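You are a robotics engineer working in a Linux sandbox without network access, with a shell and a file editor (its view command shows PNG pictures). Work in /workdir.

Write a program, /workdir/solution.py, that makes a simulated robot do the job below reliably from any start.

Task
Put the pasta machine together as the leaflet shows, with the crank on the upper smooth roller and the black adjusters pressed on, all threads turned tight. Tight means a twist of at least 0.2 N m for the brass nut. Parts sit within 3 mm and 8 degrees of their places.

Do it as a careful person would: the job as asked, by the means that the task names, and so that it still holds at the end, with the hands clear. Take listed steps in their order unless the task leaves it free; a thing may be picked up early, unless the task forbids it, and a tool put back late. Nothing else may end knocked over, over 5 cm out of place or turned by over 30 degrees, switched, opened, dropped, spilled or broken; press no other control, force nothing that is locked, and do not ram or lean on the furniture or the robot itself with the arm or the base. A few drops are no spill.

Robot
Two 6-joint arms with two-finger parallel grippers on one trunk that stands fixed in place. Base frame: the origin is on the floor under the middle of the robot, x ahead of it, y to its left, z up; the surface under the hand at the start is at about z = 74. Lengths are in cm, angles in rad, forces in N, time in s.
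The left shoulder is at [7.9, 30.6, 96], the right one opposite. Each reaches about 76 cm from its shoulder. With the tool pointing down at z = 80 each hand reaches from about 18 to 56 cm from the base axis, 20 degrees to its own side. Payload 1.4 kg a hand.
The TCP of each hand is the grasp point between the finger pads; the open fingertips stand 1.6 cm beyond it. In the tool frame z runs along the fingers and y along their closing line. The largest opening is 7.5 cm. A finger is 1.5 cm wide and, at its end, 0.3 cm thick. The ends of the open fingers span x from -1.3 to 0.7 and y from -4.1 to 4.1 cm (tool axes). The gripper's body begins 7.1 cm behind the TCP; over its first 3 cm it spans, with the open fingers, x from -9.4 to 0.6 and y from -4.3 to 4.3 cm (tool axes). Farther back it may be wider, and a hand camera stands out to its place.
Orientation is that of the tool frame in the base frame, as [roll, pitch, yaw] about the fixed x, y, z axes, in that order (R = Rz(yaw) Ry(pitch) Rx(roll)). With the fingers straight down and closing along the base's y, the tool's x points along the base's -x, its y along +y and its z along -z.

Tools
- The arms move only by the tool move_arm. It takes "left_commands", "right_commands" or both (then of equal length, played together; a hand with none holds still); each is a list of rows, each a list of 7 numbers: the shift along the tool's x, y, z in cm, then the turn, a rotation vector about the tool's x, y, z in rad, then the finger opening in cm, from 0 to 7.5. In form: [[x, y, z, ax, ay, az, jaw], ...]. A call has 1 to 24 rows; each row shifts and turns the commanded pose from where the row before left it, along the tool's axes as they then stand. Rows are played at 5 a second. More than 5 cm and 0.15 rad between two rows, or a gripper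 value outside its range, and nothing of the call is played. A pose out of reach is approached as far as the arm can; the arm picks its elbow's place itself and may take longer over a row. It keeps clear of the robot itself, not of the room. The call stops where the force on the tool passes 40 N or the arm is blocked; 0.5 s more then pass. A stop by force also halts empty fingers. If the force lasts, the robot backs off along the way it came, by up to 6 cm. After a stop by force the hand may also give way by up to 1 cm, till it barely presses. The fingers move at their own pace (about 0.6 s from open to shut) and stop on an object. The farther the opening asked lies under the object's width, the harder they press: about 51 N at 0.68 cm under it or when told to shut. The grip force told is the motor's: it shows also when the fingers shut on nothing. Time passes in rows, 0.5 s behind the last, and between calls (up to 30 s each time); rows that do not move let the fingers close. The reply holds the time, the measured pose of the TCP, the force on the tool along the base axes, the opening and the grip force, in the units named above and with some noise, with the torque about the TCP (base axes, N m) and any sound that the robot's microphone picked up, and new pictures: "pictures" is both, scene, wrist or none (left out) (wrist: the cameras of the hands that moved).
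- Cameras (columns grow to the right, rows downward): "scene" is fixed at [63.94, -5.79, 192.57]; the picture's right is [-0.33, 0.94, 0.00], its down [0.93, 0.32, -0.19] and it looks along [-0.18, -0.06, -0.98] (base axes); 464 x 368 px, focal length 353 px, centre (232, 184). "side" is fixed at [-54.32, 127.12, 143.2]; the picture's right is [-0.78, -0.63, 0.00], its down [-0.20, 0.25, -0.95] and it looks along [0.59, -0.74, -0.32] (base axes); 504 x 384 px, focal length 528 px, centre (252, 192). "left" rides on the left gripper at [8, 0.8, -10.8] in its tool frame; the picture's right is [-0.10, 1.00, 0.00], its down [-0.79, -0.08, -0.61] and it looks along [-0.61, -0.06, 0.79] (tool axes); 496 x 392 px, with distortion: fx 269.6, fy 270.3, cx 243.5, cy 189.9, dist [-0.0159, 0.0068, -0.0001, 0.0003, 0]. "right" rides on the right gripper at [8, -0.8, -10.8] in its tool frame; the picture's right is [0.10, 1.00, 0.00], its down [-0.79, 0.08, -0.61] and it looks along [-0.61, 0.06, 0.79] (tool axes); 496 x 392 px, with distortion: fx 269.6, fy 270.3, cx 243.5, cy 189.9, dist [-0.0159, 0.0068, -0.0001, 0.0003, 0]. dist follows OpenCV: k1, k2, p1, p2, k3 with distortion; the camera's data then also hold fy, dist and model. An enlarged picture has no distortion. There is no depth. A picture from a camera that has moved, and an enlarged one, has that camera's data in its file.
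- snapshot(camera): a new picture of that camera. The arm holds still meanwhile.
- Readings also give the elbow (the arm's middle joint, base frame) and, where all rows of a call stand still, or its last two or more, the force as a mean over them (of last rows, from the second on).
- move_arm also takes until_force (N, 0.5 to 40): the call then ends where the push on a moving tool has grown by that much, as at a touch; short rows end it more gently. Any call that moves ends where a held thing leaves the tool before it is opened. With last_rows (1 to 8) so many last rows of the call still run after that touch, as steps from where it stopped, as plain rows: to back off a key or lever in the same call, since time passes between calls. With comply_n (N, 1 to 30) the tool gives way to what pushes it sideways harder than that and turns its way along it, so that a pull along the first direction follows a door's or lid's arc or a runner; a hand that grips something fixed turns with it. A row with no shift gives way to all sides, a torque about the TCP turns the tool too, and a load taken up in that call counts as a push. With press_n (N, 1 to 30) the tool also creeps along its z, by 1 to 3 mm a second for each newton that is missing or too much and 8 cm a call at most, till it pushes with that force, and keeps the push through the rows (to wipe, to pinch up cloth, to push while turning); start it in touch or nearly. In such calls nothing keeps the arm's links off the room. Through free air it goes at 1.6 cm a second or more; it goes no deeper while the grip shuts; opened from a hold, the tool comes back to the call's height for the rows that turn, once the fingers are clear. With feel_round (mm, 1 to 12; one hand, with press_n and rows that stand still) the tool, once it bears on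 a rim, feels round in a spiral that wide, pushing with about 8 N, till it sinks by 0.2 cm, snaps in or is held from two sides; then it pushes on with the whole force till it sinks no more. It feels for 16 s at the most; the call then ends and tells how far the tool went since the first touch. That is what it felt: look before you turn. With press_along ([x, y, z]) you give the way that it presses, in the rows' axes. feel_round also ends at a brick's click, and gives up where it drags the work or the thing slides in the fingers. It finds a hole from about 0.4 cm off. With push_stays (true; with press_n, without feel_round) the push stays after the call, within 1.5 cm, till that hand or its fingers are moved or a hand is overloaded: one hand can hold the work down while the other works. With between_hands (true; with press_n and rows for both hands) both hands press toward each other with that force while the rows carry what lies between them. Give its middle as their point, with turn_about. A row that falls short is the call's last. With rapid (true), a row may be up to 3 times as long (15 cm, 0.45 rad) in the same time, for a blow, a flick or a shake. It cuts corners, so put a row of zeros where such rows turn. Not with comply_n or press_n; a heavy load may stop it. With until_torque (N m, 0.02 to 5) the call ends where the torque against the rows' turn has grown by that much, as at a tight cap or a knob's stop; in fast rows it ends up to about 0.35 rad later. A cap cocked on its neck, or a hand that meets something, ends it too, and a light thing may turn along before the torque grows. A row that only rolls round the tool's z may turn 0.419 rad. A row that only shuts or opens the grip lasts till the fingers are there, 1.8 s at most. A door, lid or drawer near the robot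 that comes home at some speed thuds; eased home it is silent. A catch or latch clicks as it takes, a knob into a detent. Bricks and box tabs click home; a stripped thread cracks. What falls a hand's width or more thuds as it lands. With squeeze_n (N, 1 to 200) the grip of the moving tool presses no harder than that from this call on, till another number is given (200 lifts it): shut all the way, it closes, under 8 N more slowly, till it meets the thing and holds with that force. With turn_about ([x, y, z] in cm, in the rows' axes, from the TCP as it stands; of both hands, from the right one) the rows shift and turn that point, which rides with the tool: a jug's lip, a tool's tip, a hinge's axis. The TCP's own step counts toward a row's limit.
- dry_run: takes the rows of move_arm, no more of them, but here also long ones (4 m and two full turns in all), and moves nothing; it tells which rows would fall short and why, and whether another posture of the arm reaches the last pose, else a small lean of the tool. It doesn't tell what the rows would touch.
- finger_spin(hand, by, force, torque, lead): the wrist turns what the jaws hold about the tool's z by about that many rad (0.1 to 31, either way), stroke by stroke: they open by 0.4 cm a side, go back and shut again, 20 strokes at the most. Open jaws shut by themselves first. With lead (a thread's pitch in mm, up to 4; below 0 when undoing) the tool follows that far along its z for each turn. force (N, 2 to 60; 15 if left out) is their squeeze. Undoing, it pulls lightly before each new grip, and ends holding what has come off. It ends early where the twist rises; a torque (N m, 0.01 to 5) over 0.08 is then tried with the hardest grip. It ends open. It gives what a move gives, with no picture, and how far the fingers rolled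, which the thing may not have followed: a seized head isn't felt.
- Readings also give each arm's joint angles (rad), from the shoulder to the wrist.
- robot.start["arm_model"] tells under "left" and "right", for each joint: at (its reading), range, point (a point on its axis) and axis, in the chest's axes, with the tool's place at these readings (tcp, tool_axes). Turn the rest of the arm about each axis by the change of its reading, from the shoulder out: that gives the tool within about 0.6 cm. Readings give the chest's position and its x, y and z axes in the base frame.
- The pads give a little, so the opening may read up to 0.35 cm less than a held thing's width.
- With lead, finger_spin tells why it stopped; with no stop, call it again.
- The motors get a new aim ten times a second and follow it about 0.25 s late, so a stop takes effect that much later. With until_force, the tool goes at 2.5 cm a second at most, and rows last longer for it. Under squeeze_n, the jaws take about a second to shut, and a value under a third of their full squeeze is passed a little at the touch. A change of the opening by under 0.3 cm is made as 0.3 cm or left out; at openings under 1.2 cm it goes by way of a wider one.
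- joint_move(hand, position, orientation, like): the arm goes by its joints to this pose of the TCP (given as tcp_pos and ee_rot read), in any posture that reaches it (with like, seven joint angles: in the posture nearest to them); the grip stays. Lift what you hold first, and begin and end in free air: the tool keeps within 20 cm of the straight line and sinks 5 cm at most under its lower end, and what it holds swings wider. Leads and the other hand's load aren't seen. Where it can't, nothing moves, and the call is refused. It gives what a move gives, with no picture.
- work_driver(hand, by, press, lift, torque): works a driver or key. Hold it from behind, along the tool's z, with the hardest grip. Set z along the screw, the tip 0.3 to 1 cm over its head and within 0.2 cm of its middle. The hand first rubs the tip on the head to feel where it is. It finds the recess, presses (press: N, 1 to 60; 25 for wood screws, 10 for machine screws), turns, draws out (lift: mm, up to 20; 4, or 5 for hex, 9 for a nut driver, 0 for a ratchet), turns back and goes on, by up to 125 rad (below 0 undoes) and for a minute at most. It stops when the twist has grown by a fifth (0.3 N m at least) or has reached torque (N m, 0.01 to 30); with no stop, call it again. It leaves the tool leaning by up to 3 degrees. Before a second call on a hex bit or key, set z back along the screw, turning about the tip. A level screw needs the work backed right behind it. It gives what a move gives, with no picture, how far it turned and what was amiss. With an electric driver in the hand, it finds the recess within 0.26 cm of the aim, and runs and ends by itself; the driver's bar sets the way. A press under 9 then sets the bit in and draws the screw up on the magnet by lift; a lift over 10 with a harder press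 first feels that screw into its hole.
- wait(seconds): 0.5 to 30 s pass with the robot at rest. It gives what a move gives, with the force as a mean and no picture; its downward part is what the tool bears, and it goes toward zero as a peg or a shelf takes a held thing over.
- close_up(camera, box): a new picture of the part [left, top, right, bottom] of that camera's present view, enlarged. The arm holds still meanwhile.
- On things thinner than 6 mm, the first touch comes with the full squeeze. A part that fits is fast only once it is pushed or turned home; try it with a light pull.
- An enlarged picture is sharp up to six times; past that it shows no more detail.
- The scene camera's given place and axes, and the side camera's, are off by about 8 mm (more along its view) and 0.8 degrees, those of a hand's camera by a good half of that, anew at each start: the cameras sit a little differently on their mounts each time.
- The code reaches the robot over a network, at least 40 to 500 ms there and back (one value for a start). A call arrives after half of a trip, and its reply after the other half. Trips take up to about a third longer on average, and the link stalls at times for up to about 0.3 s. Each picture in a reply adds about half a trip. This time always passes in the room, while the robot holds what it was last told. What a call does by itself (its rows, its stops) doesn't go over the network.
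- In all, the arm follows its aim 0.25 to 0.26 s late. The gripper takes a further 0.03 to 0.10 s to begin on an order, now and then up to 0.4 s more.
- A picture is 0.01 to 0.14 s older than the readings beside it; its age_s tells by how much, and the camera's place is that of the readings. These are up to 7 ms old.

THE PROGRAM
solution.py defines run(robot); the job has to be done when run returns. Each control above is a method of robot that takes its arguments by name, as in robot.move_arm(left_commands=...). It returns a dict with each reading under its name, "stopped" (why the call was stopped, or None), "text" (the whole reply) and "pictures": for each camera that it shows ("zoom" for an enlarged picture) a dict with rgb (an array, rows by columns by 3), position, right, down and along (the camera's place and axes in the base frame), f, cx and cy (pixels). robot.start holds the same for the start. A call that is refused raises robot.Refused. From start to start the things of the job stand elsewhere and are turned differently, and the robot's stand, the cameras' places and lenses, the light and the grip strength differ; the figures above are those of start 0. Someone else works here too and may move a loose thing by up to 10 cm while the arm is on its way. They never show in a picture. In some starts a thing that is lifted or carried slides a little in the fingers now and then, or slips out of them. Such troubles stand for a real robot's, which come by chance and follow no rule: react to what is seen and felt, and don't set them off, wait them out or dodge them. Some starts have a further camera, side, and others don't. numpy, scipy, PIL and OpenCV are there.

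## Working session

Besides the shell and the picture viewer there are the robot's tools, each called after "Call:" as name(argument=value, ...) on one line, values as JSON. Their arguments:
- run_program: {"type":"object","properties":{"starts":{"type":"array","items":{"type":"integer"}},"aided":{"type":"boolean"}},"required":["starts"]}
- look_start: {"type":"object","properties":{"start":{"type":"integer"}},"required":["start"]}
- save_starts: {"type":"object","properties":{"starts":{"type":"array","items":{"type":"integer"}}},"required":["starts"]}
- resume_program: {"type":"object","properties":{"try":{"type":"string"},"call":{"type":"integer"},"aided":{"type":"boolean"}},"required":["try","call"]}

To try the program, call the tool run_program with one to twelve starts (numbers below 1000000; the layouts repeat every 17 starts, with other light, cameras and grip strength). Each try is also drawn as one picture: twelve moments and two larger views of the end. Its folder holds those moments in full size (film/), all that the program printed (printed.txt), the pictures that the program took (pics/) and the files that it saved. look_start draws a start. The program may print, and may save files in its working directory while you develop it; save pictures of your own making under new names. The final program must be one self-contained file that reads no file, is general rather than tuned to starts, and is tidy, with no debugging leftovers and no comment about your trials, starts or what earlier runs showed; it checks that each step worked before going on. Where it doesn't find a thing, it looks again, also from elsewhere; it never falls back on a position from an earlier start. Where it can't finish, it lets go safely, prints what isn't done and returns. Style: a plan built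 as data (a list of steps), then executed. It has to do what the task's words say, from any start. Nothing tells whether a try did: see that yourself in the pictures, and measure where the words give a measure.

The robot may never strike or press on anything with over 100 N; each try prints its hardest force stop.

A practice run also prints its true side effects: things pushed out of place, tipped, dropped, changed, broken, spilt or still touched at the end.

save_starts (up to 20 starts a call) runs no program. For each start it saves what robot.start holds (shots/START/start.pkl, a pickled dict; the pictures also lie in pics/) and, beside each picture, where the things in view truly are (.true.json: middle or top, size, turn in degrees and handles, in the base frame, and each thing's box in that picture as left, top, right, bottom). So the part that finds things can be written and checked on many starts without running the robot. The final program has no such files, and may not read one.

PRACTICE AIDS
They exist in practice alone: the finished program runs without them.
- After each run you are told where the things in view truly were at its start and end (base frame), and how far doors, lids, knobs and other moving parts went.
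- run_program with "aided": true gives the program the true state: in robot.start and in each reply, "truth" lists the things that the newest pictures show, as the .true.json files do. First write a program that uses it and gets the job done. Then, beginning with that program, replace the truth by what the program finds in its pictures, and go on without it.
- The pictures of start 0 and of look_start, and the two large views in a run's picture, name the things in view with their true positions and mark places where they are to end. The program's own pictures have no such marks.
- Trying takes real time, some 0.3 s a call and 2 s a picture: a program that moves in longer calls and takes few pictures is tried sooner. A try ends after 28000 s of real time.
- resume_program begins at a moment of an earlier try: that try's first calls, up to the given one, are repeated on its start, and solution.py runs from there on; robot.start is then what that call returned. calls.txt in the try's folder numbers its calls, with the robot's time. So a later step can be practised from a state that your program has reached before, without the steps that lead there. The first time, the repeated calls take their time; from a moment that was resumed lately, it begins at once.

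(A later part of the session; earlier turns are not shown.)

```bash
cd /workdir; wc -l src/*.py; ls dev; cat src/n_job.py src/o_run.py
```

```text
    85 src/a_geom.py
    87 src/b_kin.py
   177 src/c_shape.py
   114 src/d_parts.py
   351 src/e_view.py
   174 src/f_find.py
    96 src/g_kinds.py
   113 src/h_calib.py
   256 src/i_arm.py
   322 src/j_world.py
   208 src/k_motion.py
   189 src/l_plan.py
   137 src/m_handle.py
   338 src/m_seat.py
   107 src/m_thread.py
    73 src/m_tpress.py
   128 src/n_job.py
   100 src/o_run.py
  3055 total
build.py
data
ed.py
lg.sh
lib.py
log.sh
mont.py
rig.py
t_aside.py
t_cal.py
t_d.py
t_dbg.py
t_plan.py
t_rest.py
t_show.py
t_survey.py
t_sv.py
trace.py
# ---------------------------------------------------------------- getting the table ready

def look_over_table(world):
    """Surveys the table, and again with the arms parked otherwise while parts are missing."""
    unseen = clear_the_view(world, False)
    world.survey()
    for _ in range(2):
        if world.unfound() and unseen.any():
            unseen &= clear_the_view(world, unseen)
            world.survey()


def learn_arms(world, looks=6):
    for arm in world.arms.values():
        calibrate(world, arm, looks)


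def swept_by(world, T):
    """The patch of table over which the base slides to this pose."""
    plate = BASE.shape.hulls[0]
    return np.vstack([apply(between(world.machine, T, s), plate) for s in (0, 0.5, 1)])


def in_the_way(world, T, things):
    patch = cv2.convexHull(swept_by(world, T)[:, :2].astype(np.float32))
    depth = lambda t: max(cv2.pointPolygonTest(patch, p[:2].tolist(), True) for p in apply(t.T, t.shape.outline))
    return [t for t in things if depth(t) > -1.6]


def rod_reach(world, T):
    """How far the farther rod is from the shoulder on its side."""
    rods = apply(T, [(-ROD, 0, 0), (ROD, 0, 0)])[:, :2]
    return max(np.linalg.norm(rods - arm.kin.root[:2], axis=1).min() for arm in world.arms.values())


def choose_berth(world):
    """A place for the base where a hand can stand straight over each rod, with little in the way."""
    racks, parts = [t for t in world.loose() if not t.kind.grips], [t for t in world.loose() if t.kind.grips]
    floor = Floor(world, [(t.shape, t.T) for t in racks])
    facing = math.copysign(QUARTER, heading(world.machine))
    places = [pose((x, y, world.level), rot(EZ * (facing + a * DEG))) for x in range(37, 47, 2) for y in np.arange(-9, 10, 1.5) for a in (-12, -6, 0, 6, 12)]

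    def price(T):
        room = floor.room(apply(T, BASE.shape.outline)).min()
        return (20 * len(in_the_way(world, T, racks)) + len(in_the_way(world, T, parts)) + 6 / (room + 0.1)
                + 0.6 * max(0, rod_reach(world, T) - 41) + 0.4 * max(0, 14 - world.inland(T[:3, 3])[0]) + 0.05 * abs(wrap(heading(T) - facing)) / DEG)

    return min((T for T in places if rod_reach(world, T) < 44.5), key=price)


def slide_base(world):
    """Takes the base by its two rods and slides it to its berth."""
    base = Thing(Sighting(BASE, world.machine, None, 1.0))
    ends = [Station(world, base, T, way=(0, 0, 0.1)) for T in (world.machine, world.berth)]
    obstacles = [world.obstacles(), Solids([(BASE.shape, world.berth)])]
    holds = {}
    for h, arm in enumerate(world.arms.values()):
        own = np.array([apply(world.machine, g.T[:3, 3])[1] * arm.kin.side < world.machine[1, 3] * arm.kin.side for g in BASE.grips])
        for end, solids in zip(ends, obstacles):
            end.check(solids, [(h, 0, g) for g in np.flatnonzero(own & np.isfinite(end.costs[h, 0]))])
        costs = np.where(own, ends[0].costs[h, 0] + ends[1].costs[h, 0], np.inf)
        if not np.isfinite(costs.min()):
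            raise Trouble(f"the {arm.hand} hand cannot get at the base")
        holds[arm] = BASE.grips[costs.argmin()].T
    for arm, hold in holds.items():
        travel(world, arm, world.machine @ hold @ shift(z=-STAND_OFF), 3.5, rest=2)
        look_at_machine(world, arm)
        arm.reach(world.machine @ hold, 0.3, tries=2)
    for arm in holds:
        close_fingers(arm, 0.8)
        if arm.width < 0.3:
            raise Trouble(f"the {arm.hand} hand missed its rod")
    rods = {arm: apply(inv(arm.tool), apply(world.machine @ hold, (0, 0, 0))) for arm, hold in holds.items()}
    holds = {arm: inv(world.machine) @ arm.tool for arm in holds}
    now, pull = world.machine, dict.fromkeys(holds, 0.0)
    for _ in range(4):
        count = math.ceil(gap(now, world.berth)[0] / 0.7 + 12 * gap(now, world.berth)[1]) + 2
        rows = {}
        for arm, hold in holds.items():
            path = arm.kin.solve(np.array([between(now, world.berth, (k + 1) / count) @ hold for k in range(count)]))[0]
            pull[arm] += 2.5
            way = (world.berth @ hold - now @ hold)[:3, 3]
            rows[arm] = arm.rows(arm.aims(path, pull[arm] * way / max(1.0, np.linalg.norm(way)))[0])
        play_together(rows)
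        now = pose_from_pair([apply(hold, rods[arm]) for arm, hold in holds.items()], [apply(arm.tool, rods[arm]) for arm in holds], world.level)
        trace("slide", now[:3, 3], heading(now) / DEG, [arm.reply[arm.hand + "_wrist_force"] for arm in holds])
        if gap(now, world.berth)[0] < 0.8 and gap(now, world.berth)[1] < 3 * DEG:
            break
    world.calibration.machine = now
    world.calibration.loosen(0.6, 2)
    for arm in holds:
        arm.relax()
    for arm in holds:
        let_go(world, arm, 3.5)
    world.berth = None


def pose_from_pair(own, found, level):
    """The pose on the table that takes two points of a body to where they were found."""
    angle = lambda pair: math.atan2(*(pair[1] - pair[0])[1::-1])
    R = rot(EZ * (angle(found) - angle(own)))
    return pose((*(np.mean(found, 0) - R @ np.mean(own, 0))[:2], level), R)


def bring_base_near(world):
    for _ in range(3):
        if rod_reach(world, world.machine) < 45:
            return
        world.berth = choose_berth(world)
        trace("berth", world.berth[:3, 3], heading(world.berth) / DEG)
        for thing in in_the_way(world, world.berth, [t for t in world.loose() if t.kind.grips]):
            set_aside(world, thing)
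        checkpoint(world, "cleared")
        slide_base(world)
        look_over_table(world)
        learn_arms(world, 2)
    raise Trouble("the base does not come within reach")


def gather(world):
    """Fetches forward the parts that the growing machine would cut off from the hands."""
    for thing in [t for t in world.loose() if t.kind.grips and t.kind is not FRAME]:
        last = max(k for k, seat in enumerate(SEATS) if seat.kind is thing.kind)
        gone = {seat.kind for seat in SEATS[:last]} - {thing.kind}
        built = [(seat.kind.shape, world.machine @ seat.T) for seat in SEATS[:last]]
        is_open = lambda more: Station(world, thing, thing.T).is_open(world.obstacles([thing] + [t for t in world.loose() if t.kind in gone], more))
        if not is_open(built) and is_open([]):
            set_aside(world, thing)
# ---------------------------------------------------------------- the plan

class Step:
    def __init__(self, goal, action, seat=None):
        self.goal, self.action, self.seat = goal, action, seat

    def take(self, world):
        self.action(world, *([self.seat] if self.seat else []))


def make_plan():
    fastenings = {NUT: ("tighten", tighten), ADJUSTER: ("press home", press_home), CRANK: ("settle", settle_crank)}
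    plan = [Step("find the parts", look_over_table),
            Step("learn the errors of the arms", learn_arms),
            Step("bring the base within reach", bring_base_near),
            Step("gather the far parts", gather)]
    for seat in SEATS:
        plan.append(Step(f"fit {seat.name}", install, seat))
        if seat.kind in fastenings:
            verb, action = fastenings[seat.kind]
            plan.append(Step(f"{verb} {seat.name}", action, seat))
    return plan + [Step("draw the hands back", draw_back)]


def draw_back(world):
    for arm in world.arms.values():
        park(world, arm)


def get_clear(world):
    """Takes the strain off the arms, and empty fingers away from whatever they touch."""
    reply = world.robot.wait(seconds=0.5)
    for arm in world.arms.values():
        arm.note(reply)
        if arm.held and arm.width < 0.25:
            lose(world, arm)
        room = clearance(world, arm, arm.tool, arm.width, world.obstacles())[0]
        if not arm.held and room < 0.5:
            let_go(world, arm, max(arm.jaw, arm.width + RELEASE))
        elif arm.adrift and room < 2:
            arm.glide(moved(arm.tool, (0, 0, 3)), 0.9, free=False)


def give_up(world, left):
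    """Puts down what the hands hold, draws them back and says what is not done."""
    try:
        get_clear(world)
        for arm in world.arms.values():
            if arm.held:
                put_away(world, arm)
        draw_back(world)
    except (Trouble, world.robot.Refused) as trouble:
        print(f"while letting go: {trouble}")
    print("not done: " + "; ".join(step.goal for step in left))


def recover(world, setbacks):
    """Gets ready for another try: at first with a held part still in hand, later from fresh looks at table and machine."""
    get_clear(world)
    holders = [arm for arm in world.arms.values() if arm.held]
    if not holders or setbacks > 1:
        for arm in holders:
            put_away(world, arm)
        look_over_table(world)
    if setbacks > 1:
        for hand in HANDS:
            world.calibration.unsettle(hand)
        learn_arms(world, 2)


MOST_SETBACKS = 8


def run(robot):
    world, plan = World(robot), make_plan()
    carry_out(world, plan, set())


def carry_out(world, plan, done):
    setbacks, upset = dict.fromkeys(plan, 0), False
    while left := [step for step in plan if step not in done or step.seat not in (None, *world.filled)]:
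        step = left[0]
        done -= set(left)
        if setbacks[step] == MOST_SETBACKS:
            return give_up(world, left)
        try:
            if upset:
                recover(world, setbacks[step])
                upset = False
                continue
            trace("STEP", step.goal)
            step.take(world)
            done.add(step)
            checkpoint(world, [plan.index(s) for s in done])
        except (Trouble, world.robot.Refused, ArithmeticError, ValueError, IndexError) as trouble:
            print(f"{step.goal}: {trouble}")
            trace("TROUBLE", trouble, "" if isinstance(trouble, Trouble) else traceback.format_exc())
            setbacks[step] += 1
            upset = True
    print("the pasta machine is put together")
```

```bash
cd /workdir; cat src/l_plan.py src/m_handle.py
```

```text
# ---------------------------------------------------------------- choosing hands, grips and places to regrip

STAND_OFF, RELEASE = 4.5, 0.6


class Station:
    """A place of a part, the way by which it comes or leaves, and what each hand's grips cost there.

    With a holder, the only grip is the one that this arm has on the part."""

    def __init__(self, world, thing, T, way=(0, 0, 2.5), final=False, most_lean=math.pi, holder=None, fee=0.0):
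        kind = thing.kind
        self.world, self.thing, self.way, self.final, self.fee = world, thing, np.array(way, float), final, fee
        self.grips = [Grip(inv(holder.grasp), holder.width, 0.0, holder.gripped.poor, None)] if holder else kind.grips
        self.poses = T @ kind.twins[::max(1, len(kind.twins) // 36)]
        self.tools = self.poses[:, None] @ np.array([g.T for g in self.grips])
        flat = self.tools.reshape(-1, 4, 4)
        lean = np.arccos(np.clip(-flat[:, :3, 2] @ unit(way), -1, 1))
        self.openings = np.array([g.width + (RELEASE if final else g.slack) for g in self.grips])
        openings = np.tile(self.openings, len(self.poses))
        self.costs = np.full((2, len(flat)), np.inf)
        for h, arm in enumerate(world.arms.values()):
            chosen, margin = np.flatnonzero((flat[:, 2, 2] < 0.1) & (lean < most_lean) & (holder in (None, arm))), np.inf
            chosen = chosen[arm.lowest(flat[chosen], openings[chosen]) > world.level + 0.05]
            if final:
                chosen = chosen[world.shows_machine(arm, flat[chosen] + pose(way) - np.eye(4))]
            for stage in (np.eye(4), shift(z=-STAND_OFF), None):
                tools = flat[chosen] + pose(way) - np.eye(4) if stage is None else flat[chosen] @ stage
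                q, here, _ = arm.kin.solve(tools)
                margin = np.minimum(margin, here)
                good = margin > 0.02
                chosen, margin, q = chosen[good], margin[good], q[good]
            stretch = np.maximum(0, 1.15 - q[:, 2]) ** 2 * (40 if final else 10)
            self.costs[h, chosen] = 0.35 / (margin + 0.02) + 0.6 * (q[:, 4] - QUARTER) ** 2 + 0.6 * lean[chosen] ** 2 + stretch
        self.costs = self.costs.reshape(2, *self.tools.shape[:2]) + [np.inf if final and g.poor else 0 for g in self.grips]
        self.checked = np.zeros(self.costs.shape, bool)

    @property
    def best(self):
        """The cost of each hand and grip, with the part in its handiest turn."""
        return self.costs.min(1).ravel()

    def check(self, solids, entries):
        """Adds the price of tight room, or rules out what would touch something, for (hand, twin, grip) entries."""
        for h, opening in {(h, self.openings[g]) for h, _, g in entries}:
            t, g = np.array([(t, g) for hand, t, g in entries if hand == h and self.openings[g] == opening]).T
            tools, arm = self.tools[t, g], self.world.arms[HANDS[h]]
            room = clearance(self.world, arm, tools, opening, solids)
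            free = np.flatnonzero(room > 0.03)
            for share in (0.25, 0.6, 1.0) * bool(len(free)):
                backed, lifted = tools[free] @ shift(z=-share * STAND_OFF), tools[free] + pose(share * self.way) - np.eye(4)
                room[free] = np.minimum.reduce([room[free], clearance(self.world, arm, backed, opening, solids),
                                                clearance(self.world, arm, lifted, opening - RELEASE, solids)])
            self.costs[h, t, g] += np.where(room > 0.03, 0.6 / (np.maximum(room, 0) + 0.1), np.inf)
            self.checked[h, t, g] = True

    def confirm(self, solids, column):
        """Checks one hand and grip; tells whether its cost stands."""
        h, g = divmod(column, len(self.grips))
        t = self.costs[h, :, g].argmin()
        if self.checked[h, t, g]:
            above = lambda T: moved(T, self.way)
            if self.final and not self.world.sees_machine(self.world.arms[HANDS[h]], above(self.tools[t, g]), self.thing.shape,
                                                          above(self.poses[t]), self.grips[g].width):
                self.costs[h, t, g] = np.inf
            return bool(np.isfinite(self.costs[h, t, g]))
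        open_ones = np.argwhere(np.isfinite(self.costs) & ~self.checked)
        order = np.argsort(self.costs[tuple(open_ones.T)] - 100 * ((open_ones[:, 0] == h) & (open_ones[:, 2] == g)))
        self.check(solids, open_ones[order[:40]].tolist())
        return False

    def is_open(self, solids):
        """Whether any grip works here."""
        while np.isfinite(self.best.min()):
            if self.confirm(solids, self.best.argmin()):
                return True
        return False

    def choice(self, column):
        """The arm, the part's pose and the grip."""
        h, g = divmod(column, len(self.grips))
        return self.world.arms[HANDS[h]], self.poses[self.costs[h, :, g].argmin()], self.grips[g]


class Floor:
    """For each point of the table, how far it is from all that stands there and from the table's edge."""

    CELL, ORIGIN, SIZE = 0.5, np.array([10.0, -70.0]), (160, 280)

    def __init__(self, world, placed, reserved=()):
        free = cv2.fillConvexPoly(np.zeros(self.SIZE, np.uint8), self.cells(world.outline)[:, ::-1], 1)
        for points in [apply(T, hull) for shape, T in placed for hull in shape.hulls] + list(reserved):
            cv2.fillConvexPoly(free, cv2.convexHull(self.cells(points)[:, ::-1]), 0)
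        self.free = ndimage.distance_transform_edt(free) * self.CELL

    def cells(self, points):
        return np.round((points[..., :2] - self.ORIGIN) / self.CELL).astype(np.int32)

    def room(self, points):
        cells = np.clip(self.cells(points), 0, np.array(self.SIZE) - 1)
        return self.free[cells[..., 0], cells[..., 1]]


def free_spots(world, thing, spared=(), **options):
    """Stations on free patches of the table, in each way of resting and in many headings."""
    floor = Floor(world, world.placed([thing]), spared)
    grid = np.array([(x, y, 0) for x in np.arange(23, 60, 1.5) for y in np.arange(-48, 48.1, 1.5)])
    areas = np.digitize(grid[:, 1], (-25, -10, 0, 10, 25)) + 6 * (grid[:, 0] > 42)
    reach = np.min([np.linalg.norm(grid[:, :2] - arm.kin.root[:2], axis=1) for arm in world.arms.values()], 0)
    brink = 0.12 * np.maximum(0, 9 + 0.6 * thing.shape.radius - world.inland(grid)) ** 2
    spots = []
    usual = [rest for k, rest in enumerate(thing.kind.rests) if not (k and rest.fee)]
    for rest in usual if thing.kind.rest_of(thing.T) in usual else thing.kind.rests:
        for yaw in np.arange(max(1, round(rest.turns / DEG / 30))) * 30 * DEG:
            T = turn(EZ, yaw) @ rest.down
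            T = moved(T, (*-apply(T, thing.shape.centre)[:2], world.level))
            room = floor.room(grid[:, None] + apply(T, thing.shape.outline)).min(1)
            fees = np.where(room > 1.6, 4 / np.minimum(room + 1e-3, 6) + 0.03 * np.abs(reach - 38) + brink, np.inf)
            for area in range(12):
                k = np.where(areas == area, fees, np.inf).argmin()
                if areas[k] == area and np.isfinite(fees[k]):
                    spots.append(Station(world, thing, moved(T, grid[k]), fee=fees[k] + rest.fee, **options))
    return spots


def cheapest_chain(start, spots, goals, solids, hop=5.0):
    """Hops (from, column, to) that take a part from the start to a goal, by way of spots on the table if need be."""
    prices = np.tile([g.cost for g in start.grips], 2)
    stations = spots + goals
    table = np.array([s.best for s in stations])
    fees = np.array([s.fee for s in stations]) + hop
    for _ in range(400):
        leave, trail, best = (start.best + prices)[None], [], (np.inf, None)
        for _ in range(4 if spots else 1):
            origin, cheapest = leave.argmin(0), leave.min(0)
            arrive = table + cheapest + fees[:, None]
            trail.append((origin, arrive.argmin(1)))
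            total = arrive.min(1)
            k = len(spots) + total[len(spots):].argmin()
            if total[k] < best[0]:
                best = (total[k], k, len(trail))
            leave = total[:len(spots), None] + table[:len(spots)] + prices
        if best[1] is None:
            return None
        chain, k = [], best[1]
        for depth in reversed(range(best[2])):
            column = trail[depth][1][k]
            before = trail[depth][0][column]
            chain.insert(0, (stations[before] if depth else start, column, stations[k]))
            k = before
        sure = [s.confirm(solids, column) for a, column, b in chain for s in (a, b)]
        if all(sure):
            return chain
        for _, _, s in chain:
            table[stations.index(s)] = s.best
    return None


def plan_move(world, thing, goals, spared=()):
    """The hops for a loose thing; goals of None stands for any free spot."""
    solids = world.obstacles([thing])
    start = Station(world, thing, thing.T)
    if not start.is_open(solids):
        return None
    if goals is None:
        return cheapest_chain(start, [], free_spots(world, thing, world.reserved() + list(spared)), solids)
    return cheapest_chain(start, [], goals, solids) or cheapest_chain(start, free_spots(world, thing), goals, solids)


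def handiest(stations, solids):
    """The part's pose at the cheapest open one of these stations, or None."""
    while stations:
        station = min(stations, key=lambda s: s.best.min() + s.fee)
        if not np.isfinite(station.best.min()):
            break
        if station.confirm(solids, station.best.argmin()):
            return station.choice(station.best.argmin())[1]
    return None


def blocker_of(world, thing):
    """A part that keeps the hands from this one, or None."""
    near = sorted((t for t in world.loose() if t is not thing and t.kind.grips), key=lambda t: np.linalg.norm(t.centre - thing.centre))
    is_open = lambda t, gone: Station(world, t, t.T).is_open(world.obstacles([t, *gone]))
    for count in (1, 2, 3):
        for group in itertools.combinations(near[:5], count):
            if is_open(thing, group):
                return next((t for t in group if is_open(t, ())), None)
    return None
# ---------------------------------------------------------------- picking up and putting down

def look_at_held(world, arm, grasps=None, freedom=1.0, view=None):
    """Finds how the held thing sits in the fingers, searching more widely if it has slid."""
    view = view or world.close_up(arm, apply(arm.tool @ arm.grasp, arm.held.shape.corners), 1.5)
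    poses, fits = [arm.tool @ grasp for grasp in grasps or [arm.grasp]], []
    for scale in (freedom, 3.0):
        cov = spread(scale * np.array([0.25, 0.1, 0.25]), scale * np.array([2.0, 4.0, 2.0]), arm.tool)
        fits.append(world.sight_held(arm, view, poses, cov, arm.tool[:3, 3]))
        if fits[0].support > 0.62:
            break
    best = fits[-1] if fits[-1].support > fits[0].support + 0.06 else fits[0]
    if best.support > 0.35:
        arm.hold = inv(view.T) @ best.T
    return best.support


def close_fingers(arm, width):
    jaws = [width + 0.25, width - 0.2, 0.0, 0.0] if width > 1.2 else [0.0, 0.0]
    arm.jaw = 0.0
    arm.play([[0, 0, 0, 0, 0, 0, min(jaw, WIDEST)] for jaw in jaws])


def pick(world, arm, thing, T, grip):
    """Takes a loose thing; gives False, with the hand still empty, if it lies so differently that another grip is due."""
    kind, planned = thing.kind, T @ grip.T
    travel(world, arm, planned @ shift(z=-STAND_OFF), grip.width + grip.slack, rest=2)
    if not world.sight_thing(arm, thing):
        world.forget(thing)
        world.refuted.append((kind, thing.centre))
        raise Trouble(f"the {kind.name} is not where it was")
    T = kind.twin_nearest(thing.T, T)
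    tool = T @ grip.T
    distance, angle = gap(tool, planned)
    room = clearance(world, arm, tool, grip.width + grip.slack, world.obstacles([thing]))[0]
    trace("pick", arm.hand, kind.name, "off %.2f %.1f room %.2f margin %.2f" % (distance, angle / DEG, room, arm.kin.margin(tool)[0]))
    if distance > 1.5 or angle > 12 * DEG or arm.kin.margin(tool)[0] < 0 or room < -0.1:
        return False
    arm.reach(tool @ shift(z=-2.2), 0.25)
    arm.reach(tool, 0.2, tries=2)
    slip = inv(arm.tool) @ tool
    slip = pose(slip[:3, 3] * (1, 0, 1), rot(rotvec(slip) * EY))
    close_fingers(arm, grip.width)
    if arm.width < max(0.25, 0.6 * grip.width - 0.2) or arm.width > grip.width + 1.0:
        let_go(world, arm, grip.width + grip.slack + 0.5)
        raise Trouble(f"the fingers missed the {kind.name}")
    grasps = [slip @ inv(grip.settled), slip @ inv(grip.T)]
    arm.held, arm.hold, arm.load, arm.gripped = thing, inv(arm.mount) @ grasps[0], kind.weight, grip
    arm.glide(moved(arm.tool, (0, 0, 2.8)), 0.9, rest=2)
    check_hold(world, arm)
    if look_at_held(world, arm, grasps[:1 + grip.poor]) < 0.4:
        trace("POOR VIEW OF HELD")
    return True


class Slipped(Trouble):
    """A part has left the fingers."""


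def lose(world, arm):
    """Notes that the held thing has fallen; gives its name."""
    thing, arm.held, arm.load = arm.held, None, 0.0
    trace("LOST", thing.kind.name, apply(arm.tool @ arm.grasp, thing.shape.centre))
    world.forget(thing)
    world.fallen.add(thing.kind)
    return thing.kind.name


def check_hold(world, arm):
    if arm.held and arm.width < 0.25:
        raise Slipped(f"the {lose(world, arm)} slipped out of the fingers")


def let_go(world, arm, opening):
    """Takes the strain off the arm, opens the fingers and draws them straight back."""
    arm.relax()
    arm.held, arm.load = None, 0.0
    arm.grip(opening)
    arm.glide(arm.tool @ shift(z=-STAND_OFF), 1.2, free=False)


def put_down(world, arm, T):
    """Stands the held thing on the table, at T or a twin of it."""
    thing = arm.held
    tools = T @ thing.kind.twins @ inv(arm.grasp)
    room = np.minimum(arm.kin.margin(tools), 0.3) - 0.1 * np.arccos(-tools[:, 2, 2].clip(-1, 1))
    tool = thing.kind.twin_nearest(T, T) @ inv(arm.grasp) if arm.kin.margin(T @ inv(arm.grasp))[0] > 0.02 else tools[room.argmax()]
    travel(world, arm, moved(tool, (0, 0, 2.5)))
    check_hold(world, arm)
    look_at_held(world, arm, freedom=0.5)
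    tool = thing.kind.twin_nearest(T, tool @ arm.grasp) @ inv(arm.grasp)
    arm.glide(moved(tool, (0, 0, 0.5)), 1.0)
    arm.load = 0.0
    arm.glide(moved(tool, (0, 0, -0.45)), 0.35, free=False, rest=2)
    landed = arm.tool @ arm.grasp
    trace("put", thing.kind.name, landed[:3, 3] - T[:3, 3])
    thing.T, thing.cov = moved(landed, (0, 0, world.level - apply(landed, thing.shape.corners)[:, 2].min())), spread((0.2, 0.2, 0.1), 2)
    thing.fell, thing.score = False, 1.0
    let_go(world, arm, arm.width + 1.0)


def put_away(world, arm):
    """Stands the held thing on any free spot, or else back where it was taken from."""
    for spared in (world.reserved(), ()):
        T = handiest(free_spots(world, arm.held, spared, holder=arm), world.obstacles())
        if T is not None:
            break
    put_down(world, use(world, arm), arm.held.T if T is None else T)


def use(world, arm):
    """Gets the other arm out of the way."""
    park(world, arm.partner)
    return arm


def set_aside(world, thing, spared=()):
    """Moves a loose part to a free spot within easy reach, after any that are in the way."""
    for _ in range(6):
        chain = plan_move(world, thing, None, spared)
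        if chain is None:
            make_room(world, [thing])
            continue
        start, column, spot = chain[0]
        arm, T, grip = start.choice(column)
        if pick(world, use(world, arm), thing, T, grip):
            return put_down(world, arm, spot.choice(column)[1])
    raise Trouble(f"no grip works for the {thing.kind.name}")


def make_room(world, things):
    """Takes away a part that keeps the hands from one of these."""
    for thing in things:
        blocker = blocker_of(world, thing)
        if blocker:
            return set_aside(world, blocker, [thing.centre + [(x, y, 0) for x in (-16, 8) for y in (-12, 12)]])
    raise Trouble(f"no hand can get at the {things[0].kind.name}")
```

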